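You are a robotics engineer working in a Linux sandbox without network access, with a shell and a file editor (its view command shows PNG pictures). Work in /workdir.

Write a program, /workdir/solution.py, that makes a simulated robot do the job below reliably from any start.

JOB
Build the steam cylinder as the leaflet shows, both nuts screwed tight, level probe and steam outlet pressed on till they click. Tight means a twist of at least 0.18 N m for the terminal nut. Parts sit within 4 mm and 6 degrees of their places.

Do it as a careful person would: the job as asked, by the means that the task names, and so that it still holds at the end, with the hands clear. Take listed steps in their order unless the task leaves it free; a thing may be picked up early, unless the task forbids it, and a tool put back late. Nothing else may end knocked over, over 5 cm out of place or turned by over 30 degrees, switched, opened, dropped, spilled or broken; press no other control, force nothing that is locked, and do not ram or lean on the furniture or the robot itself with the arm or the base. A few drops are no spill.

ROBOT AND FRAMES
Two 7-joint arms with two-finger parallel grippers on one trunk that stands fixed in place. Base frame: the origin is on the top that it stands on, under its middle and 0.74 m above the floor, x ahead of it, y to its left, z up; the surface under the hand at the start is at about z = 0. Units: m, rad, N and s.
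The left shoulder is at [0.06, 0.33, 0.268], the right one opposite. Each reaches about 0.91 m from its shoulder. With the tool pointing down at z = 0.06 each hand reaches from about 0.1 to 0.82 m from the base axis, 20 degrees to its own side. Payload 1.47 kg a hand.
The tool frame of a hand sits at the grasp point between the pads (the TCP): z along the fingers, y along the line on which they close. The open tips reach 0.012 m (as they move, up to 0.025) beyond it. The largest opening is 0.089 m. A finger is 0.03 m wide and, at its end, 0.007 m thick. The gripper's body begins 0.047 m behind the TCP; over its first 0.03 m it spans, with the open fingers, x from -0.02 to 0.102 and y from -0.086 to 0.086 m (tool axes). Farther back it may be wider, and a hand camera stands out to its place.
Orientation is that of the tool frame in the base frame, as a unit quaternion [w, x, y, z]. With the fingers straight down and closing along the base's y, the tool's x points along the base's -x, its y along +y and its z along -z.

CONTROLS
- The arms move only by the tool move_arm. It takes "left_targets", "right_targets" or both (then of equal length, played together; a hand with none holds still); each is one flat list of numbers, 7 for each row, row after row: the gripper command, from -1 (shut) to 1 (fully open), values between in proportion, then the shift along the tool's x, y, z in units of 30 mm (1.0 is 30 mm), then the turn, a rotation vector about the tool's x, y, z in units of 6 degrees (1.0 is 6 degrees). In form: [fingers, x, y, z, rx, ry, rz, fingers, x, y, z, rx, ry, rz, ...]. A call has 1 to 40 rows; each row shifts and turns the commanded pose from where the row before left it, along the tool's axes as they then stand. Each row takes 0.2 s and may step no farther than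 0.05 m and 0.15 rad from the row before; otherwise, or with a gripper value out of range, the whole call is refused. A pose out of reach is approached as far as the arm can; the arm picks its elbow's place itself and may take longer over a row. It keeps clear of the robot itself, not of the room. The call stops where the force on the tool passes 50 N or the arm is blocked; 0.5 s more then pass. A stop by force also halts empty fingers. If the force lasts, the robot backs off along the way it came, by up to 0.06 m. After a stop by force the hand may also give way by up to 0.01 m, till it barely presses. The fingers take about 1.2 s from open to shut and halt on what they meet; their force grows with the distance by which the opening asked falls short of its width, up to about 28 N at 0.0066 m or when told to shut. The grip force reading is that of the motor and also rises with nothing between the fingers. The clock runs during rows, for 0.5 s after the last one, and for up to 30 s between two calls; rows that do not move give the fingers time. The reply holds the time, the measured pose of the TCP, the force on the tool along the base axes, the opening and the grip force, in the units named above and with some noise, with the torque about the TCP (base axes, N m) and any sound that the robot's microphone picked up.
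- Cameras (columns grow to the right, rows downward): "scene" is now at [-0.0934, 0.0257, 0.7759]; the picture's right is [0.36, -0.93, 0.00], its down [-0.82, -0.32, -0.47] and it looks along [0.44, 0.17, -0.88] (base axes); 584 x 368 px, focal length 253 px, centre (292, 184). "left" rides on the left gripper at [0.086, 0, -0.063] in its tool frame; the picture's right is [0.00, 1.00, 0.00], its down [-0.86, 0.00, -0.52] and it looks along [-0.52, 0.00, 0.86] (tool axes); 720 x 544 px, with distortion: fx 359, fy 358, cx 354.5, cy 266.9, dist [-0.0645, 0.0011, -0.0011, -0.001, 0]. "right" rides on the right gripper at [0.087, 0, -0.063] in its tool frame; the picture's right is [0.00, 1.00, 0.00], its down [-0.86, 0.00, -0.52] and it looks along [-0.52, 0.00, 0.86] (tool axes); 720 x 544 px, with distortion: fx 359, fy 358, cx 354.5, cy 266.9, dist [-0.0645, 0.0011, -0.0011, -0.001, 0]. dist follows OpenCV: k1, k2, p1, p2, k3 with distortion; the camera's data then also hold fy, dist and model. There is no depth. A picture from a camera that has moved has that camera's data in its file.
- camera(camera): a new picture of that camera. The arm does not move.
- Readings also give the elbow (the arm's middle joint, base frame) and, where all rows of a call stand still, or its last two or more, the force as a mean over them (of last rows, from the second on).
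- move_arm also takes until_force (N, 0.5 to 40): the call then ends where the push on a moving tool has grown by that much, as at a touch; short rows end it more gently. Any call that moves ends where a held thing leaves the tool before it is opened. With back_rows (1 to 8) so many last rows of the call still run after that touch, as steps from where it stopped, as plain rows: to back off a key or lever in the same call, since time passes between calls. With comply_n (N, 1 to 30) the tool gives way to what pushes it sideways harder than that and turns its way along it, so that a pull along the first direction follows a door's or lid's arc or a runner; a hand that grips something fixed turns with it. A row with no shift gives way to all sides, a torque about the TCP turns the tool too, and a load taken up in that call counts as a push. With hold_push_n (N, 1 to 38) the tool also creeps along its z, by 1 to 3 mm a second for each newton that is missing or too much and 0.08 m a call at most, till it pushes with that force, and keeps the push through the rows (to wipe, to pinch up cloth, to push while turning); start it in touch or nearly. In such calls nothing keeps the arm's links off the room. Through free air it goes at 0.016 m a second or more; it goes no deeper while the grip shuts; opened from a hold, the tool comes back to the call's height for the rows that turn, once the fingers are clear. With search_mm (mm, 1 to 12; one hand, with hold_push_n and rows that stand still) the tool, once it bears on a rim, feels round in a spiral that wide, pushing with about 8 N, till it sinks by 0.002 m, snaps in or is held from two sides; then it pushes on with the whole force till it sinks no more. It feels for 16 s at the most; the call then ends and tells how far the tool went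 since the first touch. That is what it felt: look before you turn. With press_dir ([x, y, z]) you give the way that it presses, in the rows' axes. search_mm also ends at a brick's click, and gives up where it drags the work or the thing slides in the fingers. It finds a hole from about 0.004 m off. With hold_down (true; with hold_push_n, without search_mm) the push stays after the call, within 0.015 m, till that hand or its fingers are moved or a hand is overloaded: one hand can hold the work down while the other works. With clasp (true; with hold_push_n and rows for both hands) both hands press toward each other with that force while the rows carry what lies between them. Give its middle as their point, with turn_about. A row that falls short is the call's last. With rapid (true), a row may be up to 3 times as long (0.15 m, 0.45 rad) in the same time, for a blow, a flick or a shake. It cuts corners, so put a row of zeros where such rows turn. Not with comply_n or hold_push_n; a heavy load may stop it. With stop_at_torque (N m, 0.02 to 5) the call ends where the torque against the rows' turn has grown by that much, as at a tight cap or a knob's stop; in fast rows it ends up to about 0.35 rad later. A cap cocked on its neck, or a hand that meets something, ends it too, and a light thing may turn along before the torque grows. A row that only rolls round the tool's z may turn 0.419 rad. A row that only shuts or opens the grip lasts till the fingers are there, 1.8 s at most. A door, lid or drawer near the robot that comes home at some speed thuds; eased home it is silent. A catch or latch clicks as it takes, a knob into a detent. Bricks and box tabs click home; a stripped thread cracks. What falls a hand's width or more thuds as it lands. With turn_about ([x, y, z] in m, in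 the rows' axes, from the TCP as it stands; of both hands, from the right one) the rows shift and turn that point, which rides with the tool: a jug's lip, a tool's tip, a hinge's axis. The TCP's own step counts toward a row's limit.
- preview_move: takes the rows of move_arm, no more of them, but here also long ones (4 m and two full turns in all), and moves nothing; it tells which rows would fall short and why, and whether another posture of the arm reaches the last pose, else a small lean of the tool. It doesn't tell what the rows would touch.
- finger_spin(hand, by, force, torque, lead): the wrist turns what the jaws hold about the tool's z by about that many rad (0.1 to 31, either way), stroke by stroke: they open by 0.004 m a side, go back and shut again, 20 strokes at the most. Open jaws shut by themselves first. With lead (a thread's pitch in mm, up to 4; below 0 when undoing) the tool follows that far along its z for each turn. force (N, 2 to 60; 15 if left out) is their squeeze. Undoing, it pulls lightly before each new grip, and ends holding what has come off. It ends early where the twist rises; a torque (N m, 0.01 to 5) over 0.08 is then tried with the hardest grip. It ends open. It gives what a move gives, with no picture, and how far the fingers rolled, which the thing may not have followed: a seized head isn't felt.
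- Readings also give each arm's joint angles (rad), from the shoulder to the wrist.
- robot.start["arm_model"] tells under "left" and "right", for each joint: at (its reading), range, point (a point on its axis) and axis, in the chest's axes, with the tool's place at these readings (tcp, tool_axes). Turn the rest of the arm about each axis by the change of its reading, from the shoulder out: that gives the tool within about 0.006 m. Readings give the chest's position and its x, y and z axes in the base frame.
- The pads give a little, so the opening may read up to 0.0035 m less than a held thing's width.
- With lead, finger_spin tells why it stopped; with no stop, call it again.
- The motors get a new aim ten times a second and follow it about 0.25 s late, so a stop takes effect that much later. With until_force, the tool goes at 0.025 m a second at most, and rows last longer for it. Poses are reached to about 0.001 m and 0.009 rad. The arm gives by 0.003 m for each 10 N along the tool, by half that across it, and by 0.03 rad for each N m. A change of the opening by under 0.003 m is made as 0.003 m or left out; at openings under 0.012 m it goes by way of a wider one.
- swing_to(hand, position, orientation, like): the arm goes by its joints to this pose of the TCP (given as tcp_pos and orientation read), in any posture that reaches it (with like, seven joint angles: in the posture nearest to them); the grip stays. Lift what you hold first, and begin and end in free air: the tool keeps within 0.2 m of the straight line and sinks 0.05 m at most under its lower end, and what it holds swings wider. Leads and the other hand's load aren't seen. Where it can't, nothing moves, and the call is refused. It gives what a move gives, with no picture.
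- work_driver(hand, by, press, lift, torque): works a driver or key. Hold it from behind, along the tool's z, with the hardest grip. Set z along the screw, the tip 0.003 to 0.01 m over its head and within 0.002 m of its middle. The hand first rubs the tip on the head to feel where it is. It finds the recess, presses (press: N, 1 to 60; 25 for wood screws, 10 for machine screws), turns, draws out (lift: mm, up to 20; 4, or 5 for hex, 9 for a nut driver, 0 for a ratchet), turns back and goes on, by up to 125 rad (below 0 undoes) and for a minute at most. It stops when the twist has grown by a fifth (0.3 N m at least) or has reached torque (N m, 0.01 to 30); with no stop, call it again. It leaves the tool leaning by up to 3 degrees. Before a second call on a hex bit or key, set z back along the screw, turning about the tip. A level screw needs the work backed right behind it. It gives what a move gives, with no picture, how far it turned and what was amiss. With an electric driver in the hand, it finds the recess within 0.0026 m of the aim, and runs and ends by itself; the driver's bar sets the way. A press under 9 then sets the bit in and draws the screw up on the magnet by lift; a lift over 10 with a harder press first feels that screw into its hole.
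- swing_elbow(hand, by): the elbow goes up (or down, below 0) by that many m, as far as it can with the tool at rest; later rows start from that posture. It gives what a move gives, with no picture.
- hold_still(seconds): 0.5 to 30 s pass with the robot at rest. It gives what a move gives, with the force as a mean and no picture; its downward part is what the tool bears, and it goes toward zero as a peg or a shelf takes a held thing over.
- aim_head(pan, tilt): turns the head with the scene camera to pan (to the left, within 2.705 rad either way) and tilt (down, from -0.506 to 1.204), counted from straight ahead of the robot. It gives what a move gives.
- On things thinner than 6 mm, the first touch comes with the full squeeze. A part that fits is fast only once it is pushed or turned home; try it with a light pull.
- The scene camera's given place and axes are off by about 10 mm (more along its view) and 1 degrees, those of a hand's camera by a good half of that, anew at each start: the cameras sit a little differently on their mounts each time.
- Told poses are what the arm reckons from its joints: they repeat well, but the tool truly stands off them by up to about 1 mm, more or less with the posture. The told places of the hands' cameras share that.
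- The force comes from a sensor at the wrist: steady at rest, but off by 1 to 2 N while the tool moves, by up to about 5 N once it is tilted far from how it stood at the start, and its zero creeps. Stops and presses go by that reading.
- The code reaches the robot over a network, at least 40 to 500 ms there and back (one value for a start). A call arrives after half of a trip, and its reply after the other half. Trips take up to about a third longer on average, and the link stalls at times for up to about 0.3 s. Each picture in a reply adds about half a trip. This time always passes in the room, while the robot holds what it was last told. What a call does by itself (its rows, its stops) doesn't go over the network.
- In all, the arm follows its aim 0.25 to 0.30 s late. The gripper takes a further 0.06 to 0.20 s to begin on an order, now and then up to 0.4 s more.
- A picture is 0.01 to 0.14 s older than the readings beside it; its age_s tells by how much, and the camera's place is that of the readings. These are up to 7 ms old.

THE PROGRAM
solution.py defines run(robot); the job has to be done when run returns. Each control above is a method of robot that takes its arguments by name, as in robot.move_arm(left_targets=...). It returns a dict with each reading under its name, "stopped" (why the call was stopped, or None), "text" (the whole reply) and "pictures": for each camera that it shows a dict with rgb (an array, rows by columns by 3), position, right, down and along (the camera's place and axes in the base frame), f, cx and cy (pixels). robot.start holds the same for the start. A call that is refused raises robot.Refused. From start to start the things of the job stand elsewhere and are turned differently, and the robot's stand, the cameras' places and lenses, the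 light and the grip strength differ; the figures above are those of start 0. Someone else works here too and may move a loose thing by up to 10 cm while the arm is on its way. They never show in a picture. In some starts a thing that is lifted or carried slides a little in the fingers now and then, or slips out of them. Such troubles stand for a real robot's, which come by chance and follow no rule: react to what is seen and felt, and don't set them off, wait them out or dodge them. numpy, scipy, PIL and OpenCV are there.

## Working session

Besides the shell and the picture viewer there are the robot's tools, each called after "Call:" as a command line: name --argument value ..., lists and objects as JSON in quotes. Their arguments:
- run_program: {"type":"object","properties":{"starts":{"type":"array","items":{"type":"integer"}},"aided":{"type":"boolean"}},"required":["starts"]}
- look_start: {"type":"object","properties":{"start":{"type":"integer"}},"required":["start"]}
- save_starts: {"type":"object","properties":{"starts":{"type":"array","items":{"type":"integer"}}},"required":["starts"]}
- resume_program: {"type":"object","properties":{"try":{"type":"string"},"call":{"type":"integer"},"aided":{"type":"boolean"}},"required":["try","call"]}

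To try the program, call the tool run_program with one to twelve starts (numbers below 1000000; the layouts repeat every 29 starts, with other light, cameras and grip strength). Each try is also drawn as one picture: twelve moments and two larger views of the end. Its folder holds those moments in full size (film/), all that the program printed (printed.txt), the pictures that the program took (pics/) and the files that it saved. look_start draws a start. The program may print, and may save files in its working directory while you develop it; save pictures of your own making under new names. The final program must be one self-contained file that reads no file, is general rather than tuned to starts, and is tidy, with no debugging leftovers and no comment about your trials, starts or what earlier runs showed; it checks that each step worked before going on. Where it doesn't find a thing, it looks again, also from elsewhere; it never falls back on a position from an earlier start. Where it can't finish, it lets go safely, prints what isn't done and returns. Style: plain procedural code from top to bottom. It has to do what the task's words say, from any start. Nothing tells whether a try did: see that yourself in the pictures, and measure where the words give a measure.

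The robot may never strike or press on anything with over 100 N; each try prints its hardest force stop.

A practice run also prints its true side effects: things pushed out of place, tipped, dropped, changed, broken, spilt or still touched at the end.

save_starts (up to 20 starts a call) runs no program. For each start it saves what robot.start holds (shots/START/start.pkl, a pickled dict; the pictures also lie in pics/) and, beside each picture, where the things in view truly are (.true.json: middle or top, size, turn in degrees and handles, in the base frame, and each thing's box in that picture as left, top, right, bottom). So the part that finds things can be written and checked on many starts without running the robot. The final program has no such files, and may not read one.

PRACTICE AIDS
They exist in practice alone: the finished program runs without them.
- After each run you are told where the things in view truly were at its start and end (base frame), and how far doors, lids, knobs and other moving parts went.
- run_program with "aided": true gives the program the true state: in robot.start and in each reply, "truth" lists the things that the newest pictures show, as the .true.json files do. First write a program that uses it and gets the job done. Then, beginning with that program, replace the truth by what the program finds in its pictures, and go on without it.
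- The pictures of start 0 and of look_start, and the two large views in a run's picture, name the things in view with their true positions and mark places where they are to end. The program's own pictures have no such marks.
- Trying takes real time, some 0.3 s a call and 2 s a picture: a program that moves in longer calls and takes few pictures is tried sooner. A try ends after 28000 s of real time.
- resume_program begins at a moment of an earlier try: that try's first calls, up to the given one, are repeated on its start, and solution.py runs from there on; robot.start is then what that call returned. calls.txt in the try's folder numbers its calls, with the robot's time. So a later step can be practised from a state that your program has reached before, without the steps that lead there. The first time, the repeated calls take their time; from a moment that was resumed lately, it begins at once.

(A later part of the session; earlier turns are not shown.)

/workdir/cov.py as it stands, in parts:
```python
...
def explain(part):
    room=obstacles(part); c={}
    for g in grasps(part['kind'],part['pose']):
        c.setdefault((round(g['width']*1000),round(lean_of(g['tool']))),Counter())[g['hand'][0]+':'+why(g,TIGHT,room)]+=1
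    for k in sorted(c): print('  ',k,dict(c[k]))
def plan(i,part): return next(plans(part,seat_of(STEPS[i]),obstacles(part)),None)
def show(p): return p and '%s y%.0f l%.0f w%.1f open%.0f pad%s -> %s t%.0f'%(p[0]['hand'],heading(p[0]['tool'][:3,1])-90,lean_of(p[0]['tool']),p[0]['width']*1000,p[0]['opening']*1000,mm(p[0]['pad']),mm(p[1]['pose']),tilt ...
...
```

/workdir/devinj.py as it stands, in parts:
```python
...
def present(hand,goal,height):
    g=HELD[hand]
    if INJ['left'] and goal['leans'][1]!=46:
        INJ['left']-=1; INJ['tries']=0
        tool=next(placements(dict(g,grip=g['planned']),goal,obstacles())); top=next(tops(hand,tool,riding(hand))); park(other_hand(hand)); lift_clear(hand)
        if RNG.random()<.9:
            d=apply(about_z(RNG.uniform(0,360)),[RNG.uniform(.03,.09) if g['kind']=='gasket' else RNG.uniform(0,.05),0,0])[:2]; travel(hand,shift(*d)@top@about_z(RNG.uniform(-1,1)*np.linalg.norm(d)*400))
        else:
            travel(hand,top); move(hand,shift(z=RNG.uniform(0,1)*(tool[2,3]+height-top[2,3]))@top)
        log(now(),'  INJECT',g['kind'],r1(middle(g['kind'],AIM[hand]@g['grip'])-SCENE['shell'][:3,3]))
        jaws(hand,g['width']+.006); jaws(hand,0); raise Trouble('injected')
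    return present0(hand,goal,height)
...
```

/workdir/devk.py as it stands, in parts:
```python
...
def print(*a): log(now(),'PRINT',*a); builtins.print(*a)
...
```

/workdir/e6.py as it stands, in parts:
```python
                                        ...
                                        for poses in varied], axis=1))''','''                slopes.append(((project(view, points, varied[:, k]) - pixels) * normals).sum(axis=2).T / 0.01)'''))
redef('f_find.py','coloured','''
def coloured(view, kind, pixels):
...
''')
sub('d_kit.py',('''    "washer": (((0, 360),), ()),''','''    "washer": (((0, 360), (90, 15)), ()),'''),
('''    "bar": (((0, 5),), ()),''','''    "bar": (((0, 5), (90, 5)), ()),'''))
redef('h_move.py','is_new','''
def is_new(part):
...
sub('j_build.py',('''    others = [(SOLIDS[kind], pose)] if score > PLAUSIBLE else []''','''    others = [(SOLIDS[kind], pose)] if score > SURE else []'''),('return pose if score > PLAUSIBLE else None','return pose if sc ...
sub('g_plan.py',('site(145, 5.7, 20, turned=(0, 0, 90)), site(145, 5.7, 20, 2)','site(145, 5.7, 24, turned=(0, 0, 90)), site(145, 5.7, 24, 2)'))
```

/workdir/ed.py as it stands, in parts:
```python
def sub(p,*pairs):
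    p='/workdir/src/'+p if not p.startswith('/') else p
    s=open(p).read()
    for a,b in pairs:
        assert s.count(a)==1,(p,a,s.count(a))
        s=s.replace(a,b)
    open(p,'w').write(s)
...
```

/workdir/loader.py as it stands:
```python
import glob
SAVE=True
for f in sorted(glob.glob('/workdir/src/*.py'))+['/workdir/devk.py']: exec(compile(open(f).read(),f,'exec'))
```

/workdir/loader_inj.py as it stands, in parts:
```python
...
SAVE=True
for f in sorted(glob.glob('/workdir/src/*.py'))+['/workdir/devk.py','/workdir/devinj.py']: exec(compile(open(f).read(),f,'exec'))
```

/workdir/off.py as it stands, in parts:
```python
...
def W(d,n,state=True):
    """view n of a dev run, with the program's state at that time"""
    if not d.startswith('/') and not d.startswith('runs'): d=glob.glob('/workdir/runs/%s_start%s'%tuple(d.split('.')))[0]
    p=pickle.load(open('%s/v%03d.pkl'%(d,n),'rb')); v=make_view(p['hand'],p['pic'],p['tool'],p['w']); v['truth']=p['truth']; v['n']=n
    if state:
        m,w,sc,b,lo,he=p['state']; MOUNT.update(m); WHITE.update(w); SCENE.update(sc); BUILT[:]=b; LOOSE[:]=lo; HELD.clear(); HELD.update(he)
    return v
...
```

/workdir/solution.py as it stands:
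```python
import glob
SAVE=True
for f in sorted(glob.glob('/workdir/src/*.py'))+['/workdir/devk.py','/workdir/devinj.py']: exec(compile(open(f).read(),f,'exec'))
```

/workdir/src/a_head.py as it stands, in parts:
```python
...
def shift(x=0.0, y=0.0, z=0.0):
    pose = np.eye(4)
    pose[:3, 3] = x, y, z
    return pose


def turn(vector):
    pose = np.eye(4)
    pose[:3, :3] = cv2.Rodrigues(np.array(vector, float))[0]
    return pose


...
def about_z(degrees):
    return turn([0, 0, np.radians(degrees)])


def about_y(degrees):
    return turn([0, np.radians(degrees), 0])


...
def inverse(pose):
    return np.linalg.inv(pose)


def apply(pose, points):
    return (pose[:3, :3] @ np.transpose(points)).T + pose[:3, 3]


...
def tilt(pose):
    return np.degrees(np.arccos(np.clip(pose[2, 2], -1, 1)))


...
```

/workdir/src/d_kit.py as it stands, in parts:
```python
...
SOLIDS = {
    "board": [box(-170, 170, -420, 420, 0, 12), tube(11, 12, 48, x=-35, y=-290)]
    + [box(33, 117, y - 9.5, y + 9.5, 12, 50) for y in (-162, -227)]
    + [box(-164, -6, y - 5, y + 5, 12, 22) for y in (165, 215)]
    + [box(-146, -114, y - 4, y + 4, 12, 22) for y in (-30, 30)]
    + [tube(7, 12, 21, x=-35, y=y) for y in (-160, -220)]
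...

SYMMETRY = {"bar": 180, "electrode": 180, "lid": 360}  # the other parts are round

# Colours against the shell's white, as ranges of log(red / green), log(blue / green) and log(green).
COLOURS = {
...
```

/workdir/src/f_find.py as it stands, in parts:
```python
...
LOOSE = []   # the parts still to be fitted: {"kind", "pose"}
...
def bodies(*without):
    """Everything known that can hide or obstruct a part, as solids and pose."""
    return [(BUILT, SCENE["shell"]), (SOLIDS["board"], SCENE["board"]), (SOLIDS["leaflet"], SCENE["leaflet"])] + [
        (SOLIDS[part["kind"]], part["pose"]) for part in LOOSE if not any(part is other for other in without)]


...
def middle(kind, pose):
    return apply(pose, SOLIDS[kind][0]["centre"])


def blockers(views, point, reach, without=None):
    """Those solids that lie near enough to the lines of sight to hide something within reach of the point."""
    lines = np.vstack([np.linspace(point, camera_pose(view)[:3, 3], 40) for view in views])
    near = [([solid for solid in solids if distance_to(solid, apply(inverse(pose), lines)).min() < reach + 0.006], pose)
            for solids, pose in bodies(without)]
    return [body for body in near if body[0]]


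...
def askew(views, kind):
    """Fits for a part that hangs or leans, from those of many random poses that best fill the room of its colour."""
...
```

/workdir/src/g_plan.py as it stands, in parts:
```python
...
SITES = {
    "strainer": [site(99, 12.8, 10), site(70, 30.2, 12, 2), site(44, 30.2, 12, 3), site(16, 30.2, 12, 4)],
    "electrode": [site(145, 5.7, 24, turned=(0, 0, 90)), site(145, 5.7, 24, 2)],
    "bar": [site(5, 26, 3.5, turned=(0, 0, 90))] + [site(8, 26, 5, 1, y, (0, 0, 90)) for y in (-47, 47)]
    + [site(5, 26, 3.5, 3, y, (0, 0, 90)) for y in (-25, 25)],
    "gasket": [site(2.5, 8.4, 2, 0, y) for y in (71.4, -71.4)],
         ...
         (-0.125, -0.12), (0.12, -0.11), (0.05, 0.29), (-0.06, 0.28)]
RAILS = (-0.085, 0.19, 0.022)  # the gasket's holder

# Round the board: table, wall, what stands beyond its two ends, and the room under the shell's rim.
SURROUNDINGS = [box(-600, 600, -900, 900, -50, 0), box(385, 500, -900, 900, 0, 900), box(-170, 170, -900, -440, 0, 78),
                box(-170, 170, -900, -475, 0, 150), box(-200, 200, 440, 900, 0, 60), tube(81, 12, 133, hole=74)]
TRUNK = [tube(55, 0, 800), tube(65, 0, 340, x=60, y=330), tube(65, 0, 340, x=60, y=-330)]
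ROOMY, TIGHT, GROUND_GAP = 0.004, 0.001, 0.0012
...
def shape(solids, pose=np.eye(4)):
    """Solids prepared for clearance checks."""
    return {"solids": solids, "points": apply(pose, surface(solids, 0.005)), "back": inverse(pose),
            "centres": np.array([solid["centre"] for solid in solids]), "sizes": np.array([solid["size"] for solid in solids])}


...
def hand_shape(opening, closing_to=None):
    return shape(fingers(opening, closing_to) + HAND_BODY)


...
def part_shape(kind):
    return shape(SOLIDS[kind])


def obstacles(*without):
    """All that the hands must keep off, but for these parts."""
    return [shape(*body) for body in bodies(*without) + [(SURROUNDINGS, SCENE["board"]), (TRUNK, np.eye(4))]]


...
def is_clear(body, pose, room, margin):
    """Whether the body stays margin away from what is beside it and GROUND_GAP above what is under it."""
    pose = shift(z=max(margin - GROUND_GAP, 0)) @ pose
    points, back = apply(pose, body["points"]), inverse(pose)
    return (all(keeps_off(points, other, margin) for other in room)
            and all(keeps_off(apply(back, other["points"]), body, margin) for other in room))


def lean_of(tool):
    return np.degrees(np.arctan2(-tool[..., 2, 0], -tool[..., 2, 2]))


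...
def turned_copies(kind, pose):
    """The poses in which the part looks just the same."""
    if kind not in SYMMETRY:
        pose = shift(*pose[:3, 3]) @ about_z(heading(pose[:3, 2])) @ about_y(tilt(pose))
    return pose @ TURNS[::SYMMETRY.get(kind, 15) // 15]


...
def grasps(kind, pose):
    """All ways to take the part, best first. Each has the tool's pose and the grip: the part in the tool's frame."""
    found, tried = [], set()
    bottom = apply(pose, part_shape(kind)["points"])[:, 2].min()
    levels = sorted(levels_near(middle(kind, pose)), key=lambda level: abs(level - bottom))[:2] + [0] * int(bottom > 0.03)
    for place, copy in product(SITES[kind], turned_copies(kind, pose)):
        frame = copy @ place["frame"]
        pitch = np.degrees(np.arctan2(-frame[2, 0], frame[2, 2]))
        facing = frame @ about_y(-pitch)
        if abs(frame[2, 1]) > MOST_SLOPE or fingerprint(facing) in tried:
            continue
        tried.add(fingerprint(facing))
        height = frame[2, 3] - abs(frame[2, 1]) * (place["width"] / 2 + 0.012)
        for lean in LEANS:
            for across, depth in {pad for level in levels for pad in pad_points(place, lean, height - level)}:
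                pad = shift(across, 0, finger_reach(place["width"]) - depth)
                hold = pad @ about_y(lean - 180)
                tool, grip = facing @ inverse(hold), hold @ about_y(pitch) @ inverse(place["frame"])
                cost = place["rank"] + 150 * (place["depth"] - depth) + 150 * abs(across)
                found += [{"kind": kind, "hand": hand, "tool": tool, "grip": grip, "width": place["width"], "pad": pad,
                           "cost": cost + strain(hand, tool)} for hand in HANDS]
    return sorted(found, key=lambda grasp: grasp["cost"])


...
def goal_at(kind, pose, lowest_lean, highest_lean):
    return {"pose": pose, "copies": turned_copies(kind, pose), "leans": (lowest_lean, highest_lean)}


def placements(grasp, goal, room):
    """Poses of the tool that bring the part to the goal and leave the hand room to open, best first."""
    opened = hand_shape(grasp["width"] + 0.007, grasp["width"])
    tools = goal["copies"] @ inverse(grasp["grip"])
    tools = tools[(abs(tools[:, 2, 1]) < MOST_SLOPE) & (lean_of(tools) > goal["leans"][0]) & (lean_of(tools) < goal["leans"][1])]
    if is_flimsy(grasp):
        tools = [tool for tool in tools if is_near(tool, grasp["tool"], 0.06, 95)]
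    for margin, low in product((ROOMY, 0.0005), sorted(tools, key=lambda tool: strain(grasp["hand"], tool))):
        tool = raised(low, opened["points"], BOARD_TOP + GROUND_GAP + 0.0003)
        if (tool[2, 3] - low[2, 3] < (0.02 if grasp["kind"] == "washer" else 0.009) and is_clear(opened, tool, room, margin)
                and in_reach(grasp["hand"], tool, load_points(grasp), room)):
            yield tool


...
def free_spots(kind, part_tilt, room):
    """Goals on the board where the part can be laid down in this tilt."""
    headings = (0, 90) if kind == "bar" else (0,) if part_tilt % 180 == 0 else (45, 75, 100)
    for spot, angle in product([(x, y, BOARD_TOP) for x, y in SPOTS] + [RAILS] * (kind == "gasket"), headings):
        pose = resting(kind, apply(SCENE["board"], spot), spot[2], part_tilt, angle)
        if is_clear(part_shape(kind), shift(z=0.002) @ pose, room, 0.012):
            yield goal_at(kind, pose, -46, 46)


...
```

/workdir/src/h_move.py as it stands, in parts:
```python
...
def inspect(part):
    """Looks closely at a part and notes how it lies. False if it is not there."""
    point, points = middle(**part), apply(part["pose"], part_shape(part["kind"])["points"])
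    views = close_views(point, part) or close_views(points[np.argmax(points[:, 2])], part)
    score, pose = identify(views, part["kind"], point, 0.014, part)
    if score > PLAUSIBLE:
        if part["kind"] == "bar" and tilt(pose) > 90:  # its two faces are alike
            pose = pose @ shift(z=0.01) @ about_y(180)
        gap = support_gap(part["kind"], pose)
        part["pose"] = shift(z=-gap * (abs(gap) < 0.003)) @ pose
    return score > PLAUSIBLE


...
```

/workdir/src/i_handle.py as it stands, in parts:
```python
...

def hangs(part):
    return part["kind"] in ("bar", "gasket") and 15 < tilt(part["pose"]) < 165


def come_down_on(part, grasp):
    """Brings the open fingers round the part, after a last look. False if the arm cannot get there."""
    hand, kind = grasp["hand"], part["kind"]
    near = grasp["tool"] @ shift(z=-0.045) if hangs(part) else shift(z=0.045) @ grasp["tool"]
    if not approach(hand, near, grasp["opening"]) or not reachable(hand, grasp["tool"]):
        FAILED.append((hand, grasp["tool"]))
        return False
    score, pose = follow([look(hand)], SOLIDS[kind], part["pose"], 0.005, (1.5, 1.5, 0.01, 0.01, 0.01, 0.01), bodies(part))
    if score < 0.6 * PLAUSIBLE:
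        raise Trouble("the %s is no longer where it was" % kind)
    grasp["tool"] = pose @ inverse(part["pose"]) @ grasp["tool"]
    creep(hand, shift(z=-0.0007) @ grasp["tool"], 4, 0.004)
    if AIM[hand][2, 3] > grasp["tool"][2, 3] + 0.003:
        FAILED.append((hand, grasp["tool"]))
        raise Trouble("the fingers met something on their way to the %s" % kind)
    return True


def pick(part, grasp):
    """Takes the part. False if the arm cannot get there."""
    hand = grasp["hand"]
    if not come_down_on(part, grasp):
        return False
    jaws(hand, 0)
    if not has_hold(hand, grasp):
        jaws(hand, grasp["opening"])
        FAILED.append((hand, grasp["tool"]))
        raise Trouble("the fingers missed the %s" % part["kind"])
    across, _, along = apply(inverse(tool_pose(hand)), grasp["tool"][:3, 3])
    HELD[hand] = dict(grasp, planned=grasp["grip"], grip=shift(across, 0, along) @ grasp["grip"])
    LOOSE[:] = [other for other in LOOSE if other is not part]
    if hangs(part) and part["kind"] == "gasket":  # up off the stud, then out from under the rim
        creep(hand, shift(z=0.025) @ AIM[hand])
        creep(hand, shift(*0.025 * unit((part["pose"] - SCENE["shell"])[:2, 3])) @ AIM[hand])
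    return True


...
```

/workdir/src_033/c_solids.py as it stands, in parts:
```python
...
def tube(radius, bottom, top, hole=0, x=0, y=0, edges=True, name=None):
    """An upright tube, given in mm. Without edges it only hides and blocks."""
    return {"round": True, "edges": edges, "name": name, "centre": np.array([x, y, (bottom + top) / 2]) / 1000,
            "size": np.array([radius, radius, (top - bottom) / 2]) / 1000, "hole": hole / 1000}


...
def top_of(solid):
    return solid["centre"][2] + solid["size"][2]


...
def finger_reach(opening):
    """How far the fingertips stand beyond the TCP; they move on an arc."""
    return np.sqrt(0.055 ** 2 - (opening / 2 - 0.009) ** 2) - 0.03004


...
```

```bash
cd /workdir && python3 - <<'EOF'
from ed import *
sub('i_handle.py',('''def hangs(part):
    return part["kind"] in ("bar", "gasket") and 15 < tilt(part["pose"]) < 165


''',''),('if hangs(part) else','if hangs(**part) else'),
('''    if hangs(part) and part["kind"] == "gasket":  #''','''    if part["kind"] == "gasket" and 45 < tilt(part["pose"]) < 135:  #'''))
sub('f_find.py',('''def blockers(''','''def hangs(kind, pose):
    """Whether a flat part hangs or leans on something."""
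    return kind in ("bar", "gasket") and 8 < tilt(pose) < 172


def blockers('''))
sub('h_move.py',('''shift(z=-gap * (abs(gap) < 0.003)) @ pose''','''shift(z=-gap) @ pose if abs(gap) < 0.003 and not hangs(part["kind"], pose) else pose'''))
sub('g_plan.py',('''    for place, copy in product(SITES[kind], turned_copies(kind, pose)):
''','''    places = [dict(place, depth=place["depth"] + 0.005 * hangs(kind, pose)) for place in SITES[kind]]
    for place, copy in product(places, turned_copies(kind, pose)):
'''),('''(0.02 if grasp["kind"] == "washer" else 0.009)''','''MOST_DROP.get(grasp["kind"], 0.009)'''),
('''RAILS = (-0.085, 0.19, 0.022)  # the gasket's holder
''','''RAILS = (-0.085, 0.19, 0.022)  # the gasket's holder
MOST_DROP = {"washer": 0.02, "gasket": 0.014}  # how far above the board these may be let go, if the fingers stand out below them
'''),
('''yield goal_at(kind, pose, -46, 46)''','''yield goal_at(kind, pose, -steepest, steepest)'''),
('''    headings = (0, 90) if kind == "bar" else''','''    steepest = 56 if kind == "gasket" else 46
    headings = (0, 90) if kind == "bar" else'''))
s=open('devinj.py').read().replace("goal['leans'][1]!=46","goal['leans'][1]<40"); open('devinj.py','w').write(s)
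EOF
cat > t72.py <<'EOF'
from cov import *
for d,ns,c in (('036.9',[78,79],(.356,.117,.117)),('036.9',[65,66],(.388,.245,.118)),('036.2',[70,71],(.369,.183,.149)),('036.13',[101,102],(.4985,.17,.033)),('036.13',[71,72],(.371,.2426,.116)),('036.24',[69,70],(.397,.1325,.128)),('036.14',[88,89],(.2,.04,.024))):
    vs=[W(d,n) for n in ns]; LOOSE[:]=[p for p in LOOSE if p['kind']!='gasket']
    s,pose=askew([W(d,n,0) for n in range(ns[0]-4,ns[1]+1)],'gasket')[0]; part={'kind':'gasket','pose':pose}; LOOSE.append(part)
    t=time.time(); p=plan(4,part); print(d,'%.2f'%s,(middle(**part)*1000).round(),round(tilt(pose)),show(p),'%.0fs'%(time.time()-t))
    if not p: explain(part)
EOF
python3 t72.py | cut -c1-220
```

```text
036.9 0.59 [357. 117. 116.] 100 None 1s
   (8, -68) {'l:self': 24, 'r:surr': 3, 'l:shell': 9, 'l:surr': 3, 'r:shell': 9, 'r:self': 24}
   (8, -45) {'l:self': 24, 'r:self': 24, 'l:shell': 8, 'r:surr': 4, 'l:surr': 4, 'r:shell': 8}
   (8, -30) {'l:self': 30, 'r:self': 30, 'r:surr': 4, 'l:surr': 4, 'r:shell': 2, 'l:shell': 2}
   (8, -15) {'l:self': 36, 'r:self': 36}
   (8, 0) {'l:self': 72, 'r:self': 72}
   (8, 15) {'l:self': 36, 'r:self': 36}
   (8, 25) {'l:self': 30, 'r:self': 30, 'l:shell': 3, 'l:surr': 3, 'r:surr': 3, 'r:shell': 3}
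   (8, 33) {'l:self': 30, 'r:self': 30, 'l:surr': 4, 'r:surr': 4, 'l:shell': 2, 'r:shell': 2}
036.9 0.66 [388. 245. 118.] 63 left y-109 l15 w8.4 open22 pad[-8.   0.  17.8] -> [ 476.1 -150.4   12. ] t0 1s
036.2 0.59 [369. 183. 149.] 16 left y-151 l0 w8.4 open22 pad[ 0.   0.  21.3] -> [ 473.9 -149.    12. ] t0 2s
036.13 0.59 [499. 170.  33.] 14 left y-183 l0 w8.4 open22 pad[ 0.   0.  17.8] -> [ 476.8 -149.1   12. ] t0 2s
036.13 0.57 [371. 243. 116.] 76 left y-109 l25 w8.4 open13 pad[-8.   0.  17.8] -> [ 476.8 -149.1   12. ] t0 2s
036.24 0.56 [397. 133. 128.] 59 left y-220 l15 w8.4 open13 pad[-8.   0.  17.8] -> [ 473.9 -150.8   12. ] t0 3s
036.14 0.56 [200.  41.  24.] 17 left y-199 l0 w8.4 open22 pad[ 0.   0.  20.6] -> [ 474.1 -249.9   12. ] t0 2s
```

```bash
cd /workdir && sed -e 's/^for d,ns,c in .*/SURROUNDINGS.pop()\nfor d,ns,c in (("036.9",[78,79],0),("036.9",[94,95],0),("032.44",[80,81],0)):/' t72.py > t73.py && python3 t73.py | cut -c1-220
```

```text
036.9 0.59 [357. 117. 116.] 100 None 1s
   (8, -68) {'l:self': 24, 'r:OK': 2, 'l:shell': 9, 'l:OK': 3, 'r:shell': 9, 'r:self': 24, 'r:post': 1}
   (8, -45) {'l:self': 24, 'r:self': 24, 'l:shell': 8, 'r:OK': 4, 'l:OK': 3, 'r:shell': 8, 'l:post': 1}
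   (8, -30) {'l:self': 30, 'r:self': 30, 'r:OK': 3, 'l:OK': 3, 'r:post': 1, 'r:shell': 2, 'l:shell': 2, 'l:post': 1}
   (8, -15) {'l:self': 36, 'r:self': 36}
   (8, 0) {'l:self': 72, 'r:self': 72}
   (8, 15) {'l:self': 36, 'r:self': 36}
   (8, 25) {'l:self': 30, 'r:self': 30, 'l:shell': 3, 'l:OK': 3, 'r:OK': 2, 'r:shell': 3, 'r:post': 1}
   (8, 33) {'l:self': 30, 'r:self': 30, 'l:OK': 4, 'r:OK': 3, 'l:shell': 2, 'r:post': 1, 'r:shell': 2}
036.9 0.60 [357. 117. 116.] 100 None 1s
   (8, -68) {'l:self': 24, 'r:OK': 2, 'l:shell': 9, 'l:OK': 3, 'r:shell': 9, 'r:self': 24, 'r:post': 1}
   (8, -45) {'l:self': 24, 'r:self': 24, 'l:shell': 8, 'r:OK': 4, 'l:OK': 3, 'r:shell': 8, 'l:post': 1}
   (8, -30) {'l:self': 30, 'r:self': 30, 'r:OK': 3, 'l:OK': 3, 'r:post': 1, 'r:shell': 2, 'l:shell': 2, 'l:post': 1}
   (8, -15) {'l:self': 36, 'r:self': 36}
   (8, 0) {'l:self': 72, 'r:self': 72}
   (8, 15) {'l:self': 36, 'r:self': 36}
   (8, 25) {'l:self': 30, 'r:self': 30, 'l:shell': 3, 'l:OK': 3, 'r:OK': 2, 'r:shell': 3, 'r:post': 1}
   (8, 33) {'l:self': 30, 'r:self': 30, 'l:OK': 4, 'r:OK': 3, 'l:shell': 2, 'r:post': 1, 'r:shell': 2}
032.44 0.57 [362.  68. 116.] 79 left y-264 l33 w8.4 open13 pad[-8.   0.  17.8] -> [ 476.9 -198.2   12. ] t0 2s
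```

```bash
cd /workdir && python3 - <<'EOF'
from ed import *
sub('h_move.py',('''        if part["kind"] == "bar" and tilt(pose) > 90:  # its two faces are alike
            pose = pose @ shift(z=0.01) @ about_y(180)
''','''        if part["kind"] in FLAT and tilt(pose) > 90:
            pose = pose @ shift(z=top_of(SOLIDS[part["kind"]][0])) @ about_y(180)
'''))
sub('f_find.py',('return kind in ("bar", "gasket") and 8','return kind in FLAT and 8'))
sub('d_kit.py',('''# the other parts are round
''','''# the other parts are round
FLAT = ("bar", "gasket")                               # their two faces are alike
'''))
for f in ('t72.py','t73.py'):
    s=open(f).read().replace("part={'kind'","pose=pose@shift(z=.0049)@about_y(180) if tilt(pose)>90 else pose; part={'kind'"); open(f,'w').write(s)
EOF
python3 t73.py | cut -c1-220; sed -i '/SURROUNDINGS.pop/d' t73.py; python3 t73.py | cut -c1-220 | grep -v '^  '
```

```text
036.9 0.59 [357. 117. 116.] 80 left y-265 l25 w8.4 open22 pad[-8.   0.  17.8] -> [ 476.1 -150.4   12. ] t0 1s
036.9 0.60 [357. 117. 116.] 80 left y-265 l25 w8.4 open22 pad[-8.   0.  17.8] -> [ 476.1 -150.4   12. ] t0 1s
032.44 0.57 [362.  68. 116.] 79 left y-264 l33 w8.4 open13 pad[-8.   0.  17.8] -> [ 476.9 -198.2   12. ] t0 2s
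036.9 0.59 [357. 117. 116.] 80 None 2s
036.9 0.60 [357. 117. 116.] 80 None 2s
032.44 0.57 [362.  68. 116.] 79 None 2s
```

```bash
cd /workdir && python3 - <<'EOF'
from ed import *
sub('g_plan.py',('''# Round the board: table, wall, what stands beyond its two ends, and the room under the shell's rim.''','''# Round the board: table, wall and what stands beyond its two ends.'''),
(''', tube(81, 12, 133, hole=74)]
''',''']
UNDER_RIM = [tube(81, 12, 133, hole=74)]  # this room cannot be reached from above
'''),
('''def obstacles(*without):
    """All that the hands must keep off, but for these parts."""
    return [shape(*body) for body in bodies(*without) + [(SURROUNDINGS, SCENE["board"]), (TRUNK, np.eye(4))]]
''','''def is_hooked(part):
    """Whether it is the gasket, hanging from a stud down over the shell's rim."""
    return part is not None and part["kind"] == "gasket" and tilt(part["pose"]) > 45


def obstacles(*without):
    """All that the hands must keep off, but for these parts."""
    fixed = SURROUNDINGS if any(map(is_hooked, without)) else SURROUNDINGS + UNDER_RIM
    return [shape(*body) for body in bodies(*without) + [(fixed, SCENE["board"]), (TRUNK, np.eye(4))]]
'''))
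sub('i_handle.py',('''if part["kind"] == "gasket" and 45 < tilt(part["pose"]) < 135:''','if is_hooked(part):'))
EOF
python3 t72.py | cut -c1-220 | grep -v '^  '; grep -B3 -A8 'DROP electrode' runs/036_start9/log.txt | cut -c13-200; grep -A12 '#263   identify v65' runs/036_start9/log.txt | cut -c13-200
```

```text
036.9 0.59 [357. 117. 116.] 80 left y-265 l25 w8.4 open22 pad[-8.   0.  17.8] -> [ 476.1 -150.4   12. ] t0 1s
036.9 0.66 [388. 245. 118.] 63 left y-116 l25 w8.4 open22 pad[-8.   0.  17.8] -> [ 476.1 -150.4   12. ] t0 1s
036.2 0.59 [369. 183. 149.] 16 left y-151 l0 w8.4 open22 pad[ 0.   0.  21.3] -> [ 473.9 -149.    12. ] t0 2s
036.13 0.59 [499. 170.  33.] 14 left y-183 l0 w8.4 open22 pad[ 0.   0.  17.8] -> [ 476.8 -149.1   12. ] t0 2s
036.13 0.57 [371. 243. 116.] 76 left y-101 l25 w8.4 open22 pad[-8.   0.  17.8] -> [ 476.8 -149.1   12. ] t0 1s
036.24 0.56 [397. 133. 128.] 59 left y-40 l-30 w8.4 open22 pad[ 8.   0.  17.8] -> [ 473.9 -150.8   12. ] t0 2s
036.14 0.56 [200.  41.  24.] 17 left y-199 l0 w8.4 open22 pad[ 0.   0.  20.6] -> [ 474.1 -249.9   12. ] t0 1s
#73   identify v21,22 0.46 electrode [430.4, -47.8, 92.7] t1.4 h90 ERR [0.4, -0.8, 0.7] true t1 y-90
#73   grasp left y-180 l0 [430.4, -49.4, 158.3] w 0.0057 open 0.0197 pad [0.0, 0.0, 0.6]
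#80   follow v23 0.45 d [0.3, 0.9, 0.0] electrode [430.6, -47.0, 92.7] t1.4 h90 ERR [0.6, 0.0, 0.7] true t1 y-90
#83   DROP electrode 2.8 s after pick at [430.7, -48.6, 158.3] now [430.3, -48.5, 206.8] move_arm False
#83 PRINT the electrode has slipped
#83 STEP 1 electrode
#92   review v24,25 [355.7, 179.7, -0.0] 0.1 p[0.5, 0.2] [[0.355, 0.18, 0.081]]
#92   seated v24,25 0.19 None
#105   identify v30,31 0.46 electrode [430.3, -47.4, 92.7] t1.5 h91 ERR [0.3, -0.4, 0.7] true t1 y-89
#112   identify v32,33 0.46 electrode [430.3, 18.3, 92.1] t1.5 h91 ERR [0.3, 0.3, 0.1] true t1 y-90
#112 stock 11 of 11 e[430, -48] t1 e[430, 18] t1 l[440, 370] t0 g[270, 370] t0 b[225, 179] t0 o[334, -86] t101 p[231, -168] t90 w[321, -41] t0 w[321, 19] t0 n[259, -64] t0 n[222, -116] t0
#116   identify v34,35 0.45 electrode [430.4, 18.0, 92.3] t1.6 h90 ERR [0.4, -0.0, 0.3] true t1 y-90
#263   identify v65,66 0.66 gasket [387.8, 245.2, 118.0] t63.2 h64 ERR [0.8, 0.2, 0.0] true t63 y-167
#263 stock 8 of 8 l[440, 370] t0 g[388, 245] t63 o[334, -86] t101 p[231, -168] t90 w[321, -41] t0 w[321, 19] t0 n[259, -64] t0 n[222, -116] t0
#263   grasp left y-116 l25 [459.4, 229.2, 136.9] w 0.008400000000000001 open 0.0224 pad [-8.0, 0.0, 22.8]
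#268   follow v67 0.42 d [-0.2, 0.1, -0.0] gasket [387.6, 245.2, 119.6] t63.2 h64 ERR [0.6, 0.2, 1.6] true t63 y-167
#272   lay down at [476.1, -150.4, 12.0] t0
#277   grip v68 0.13 d [-0.0, 0.0, 0.0] [0.0, 0.0, 0.0] w 0.0064 gasket [476.4, -150.9, 49.1] t0.2 h75 ERR [-1.6, -4.9, 1.1] true t6 y52 PRIOR  [-1.5, -4.6, 1.1] 
#288   identify v69,70 0.70 gasket [478.0, -146.6, 14.6] t0.3 h1 ERR [0.0, -0.6, -0.4] true t0 y52
#288   grasp right y-103 l0 [408.4, -130.6, 38.3] w 0.008400000000000001 open 0.0224 pad [0.0, 0.0, 23.8]
#291   follow v71 0.82 d [0.3, -0.8, -0.0] gasket [478.3, -147.4, 14.8] t0.2 h1 ERR [0.3, -1.4, -0.2] true t0 y52
#296   INJECT gasket [37.9, -38.2, 262.5]
#298 PRINT injected
#298 STEP 4 gasket
#306   review v72,73 [355.6, 179.8, -0.1] 0.2 p[0.4, 0.2] c[-0.7, 52.9] s[2.7, 49.9] c[0.8, -48.1] s[0.5, -47.6] [[0.355, 0.18, 0.081]]
```

```bash
cd /workdir && cat > t74.py <<'EOF'
from cov import *
G=grasps.__globals__
for d,ns in (('036.21',[54,55]),('036.23',[57,58]),('032.33',[81,82])):
    vs=[W(d,n) for n in ns]; LOOSE[:]=[p for p in LOOSE if p['kind']!='bar']; SCENE.setdefault('leaflet',shift(z=-2))
    s,pose=askew([W(d,n,0) for n in range(ns[0]-4,ns[1]+1)],'bar')[0]; pose=pose@shift(z=.01)@about_y(180) if tilt(pose)>90 else pose; part={'kind':'bar','pose':pose}; LOOSE.append(part)
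    print(d,round(s,2),(middle(**part)-SCENE['shell'][:3,3])*1000,'axes z',pose[2,:3],'ends',(apply(pose,[[0,.063,.005],[0,-.063,.005]])-SCENE['shell'][:3,3]).round(3).tolist())
    room=obstacles(part); rng=np.random.default_rng(0); ok=[]
    for k in range(6000):
        thick=k%2; y=rng.uniform(-.06,.06); w=.01 if thick else .026
        fr=pose@shift(0,y,.005)@(turn(np.radians([90,0,0])) if thick else about_z(90))@about_z(180*rng.integers(2))@about_y(rng.uniform(0,360))
        tool=fr@shift(rng.uniform(-.012,.012),0,-(finger_reach(w)-.003))
        if tool[2,2]>-.75: continue
        g=dict(kind='bar',hand='left',tool=tool,grip=inverse(tool)@pose,width=w)
        if is_clear(hand_shape(w+.005,w),tool,room,.0005) and is_clear(hand_shape(w+.002),inverse(g['grip']),[part_shape('bar')],.0002): ok.append((thick,round(y*1000),round(lean_of(tool)),round(tool[2,1],2)))
    print(len(ok),ok[:14])
EOF
python3 t74.py | cut -c1-420
```

```text
036.21 0.52 [15.49 20.8  70.81] axes z [-0.01  0.66  0.75] ends [[-0.029, 0.038, 0.112], [0.06, 0.003, 0.029]]
0 []
036.23 0.61 [ 61.57 -11.    87.29] axes z [0. 1. 0.] ends [[0.062, -0.011, 0.15], [0.061, -0.011, 0.024]]
6 [(0, 54, -6, np.float64(0.0)), (0, 59, 3, np.float64(0.0)), (0, 56, 24, np.float64(-0.0)), (0, 59, 36, np.float64(-0.0)), (0, 59, -2, np.float64(-0.0)), (0, 59, -1, np.float64(-0.0))]
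032.33 0.54 [40.16 -9.51 83.45] axes z [ 0.29 -0.88  0.39] ends [[0.03, 0.019, 0.028], [0.051, -0.038, 0.139]]
0 []
```

```bash
cd /workdir; cp loader.py solution.py; python3 mock.py 4 dev | tail -2
```

```text
The steam cylinder is built.
layout 4 robot time 1257 calls 548 cpu 41
```

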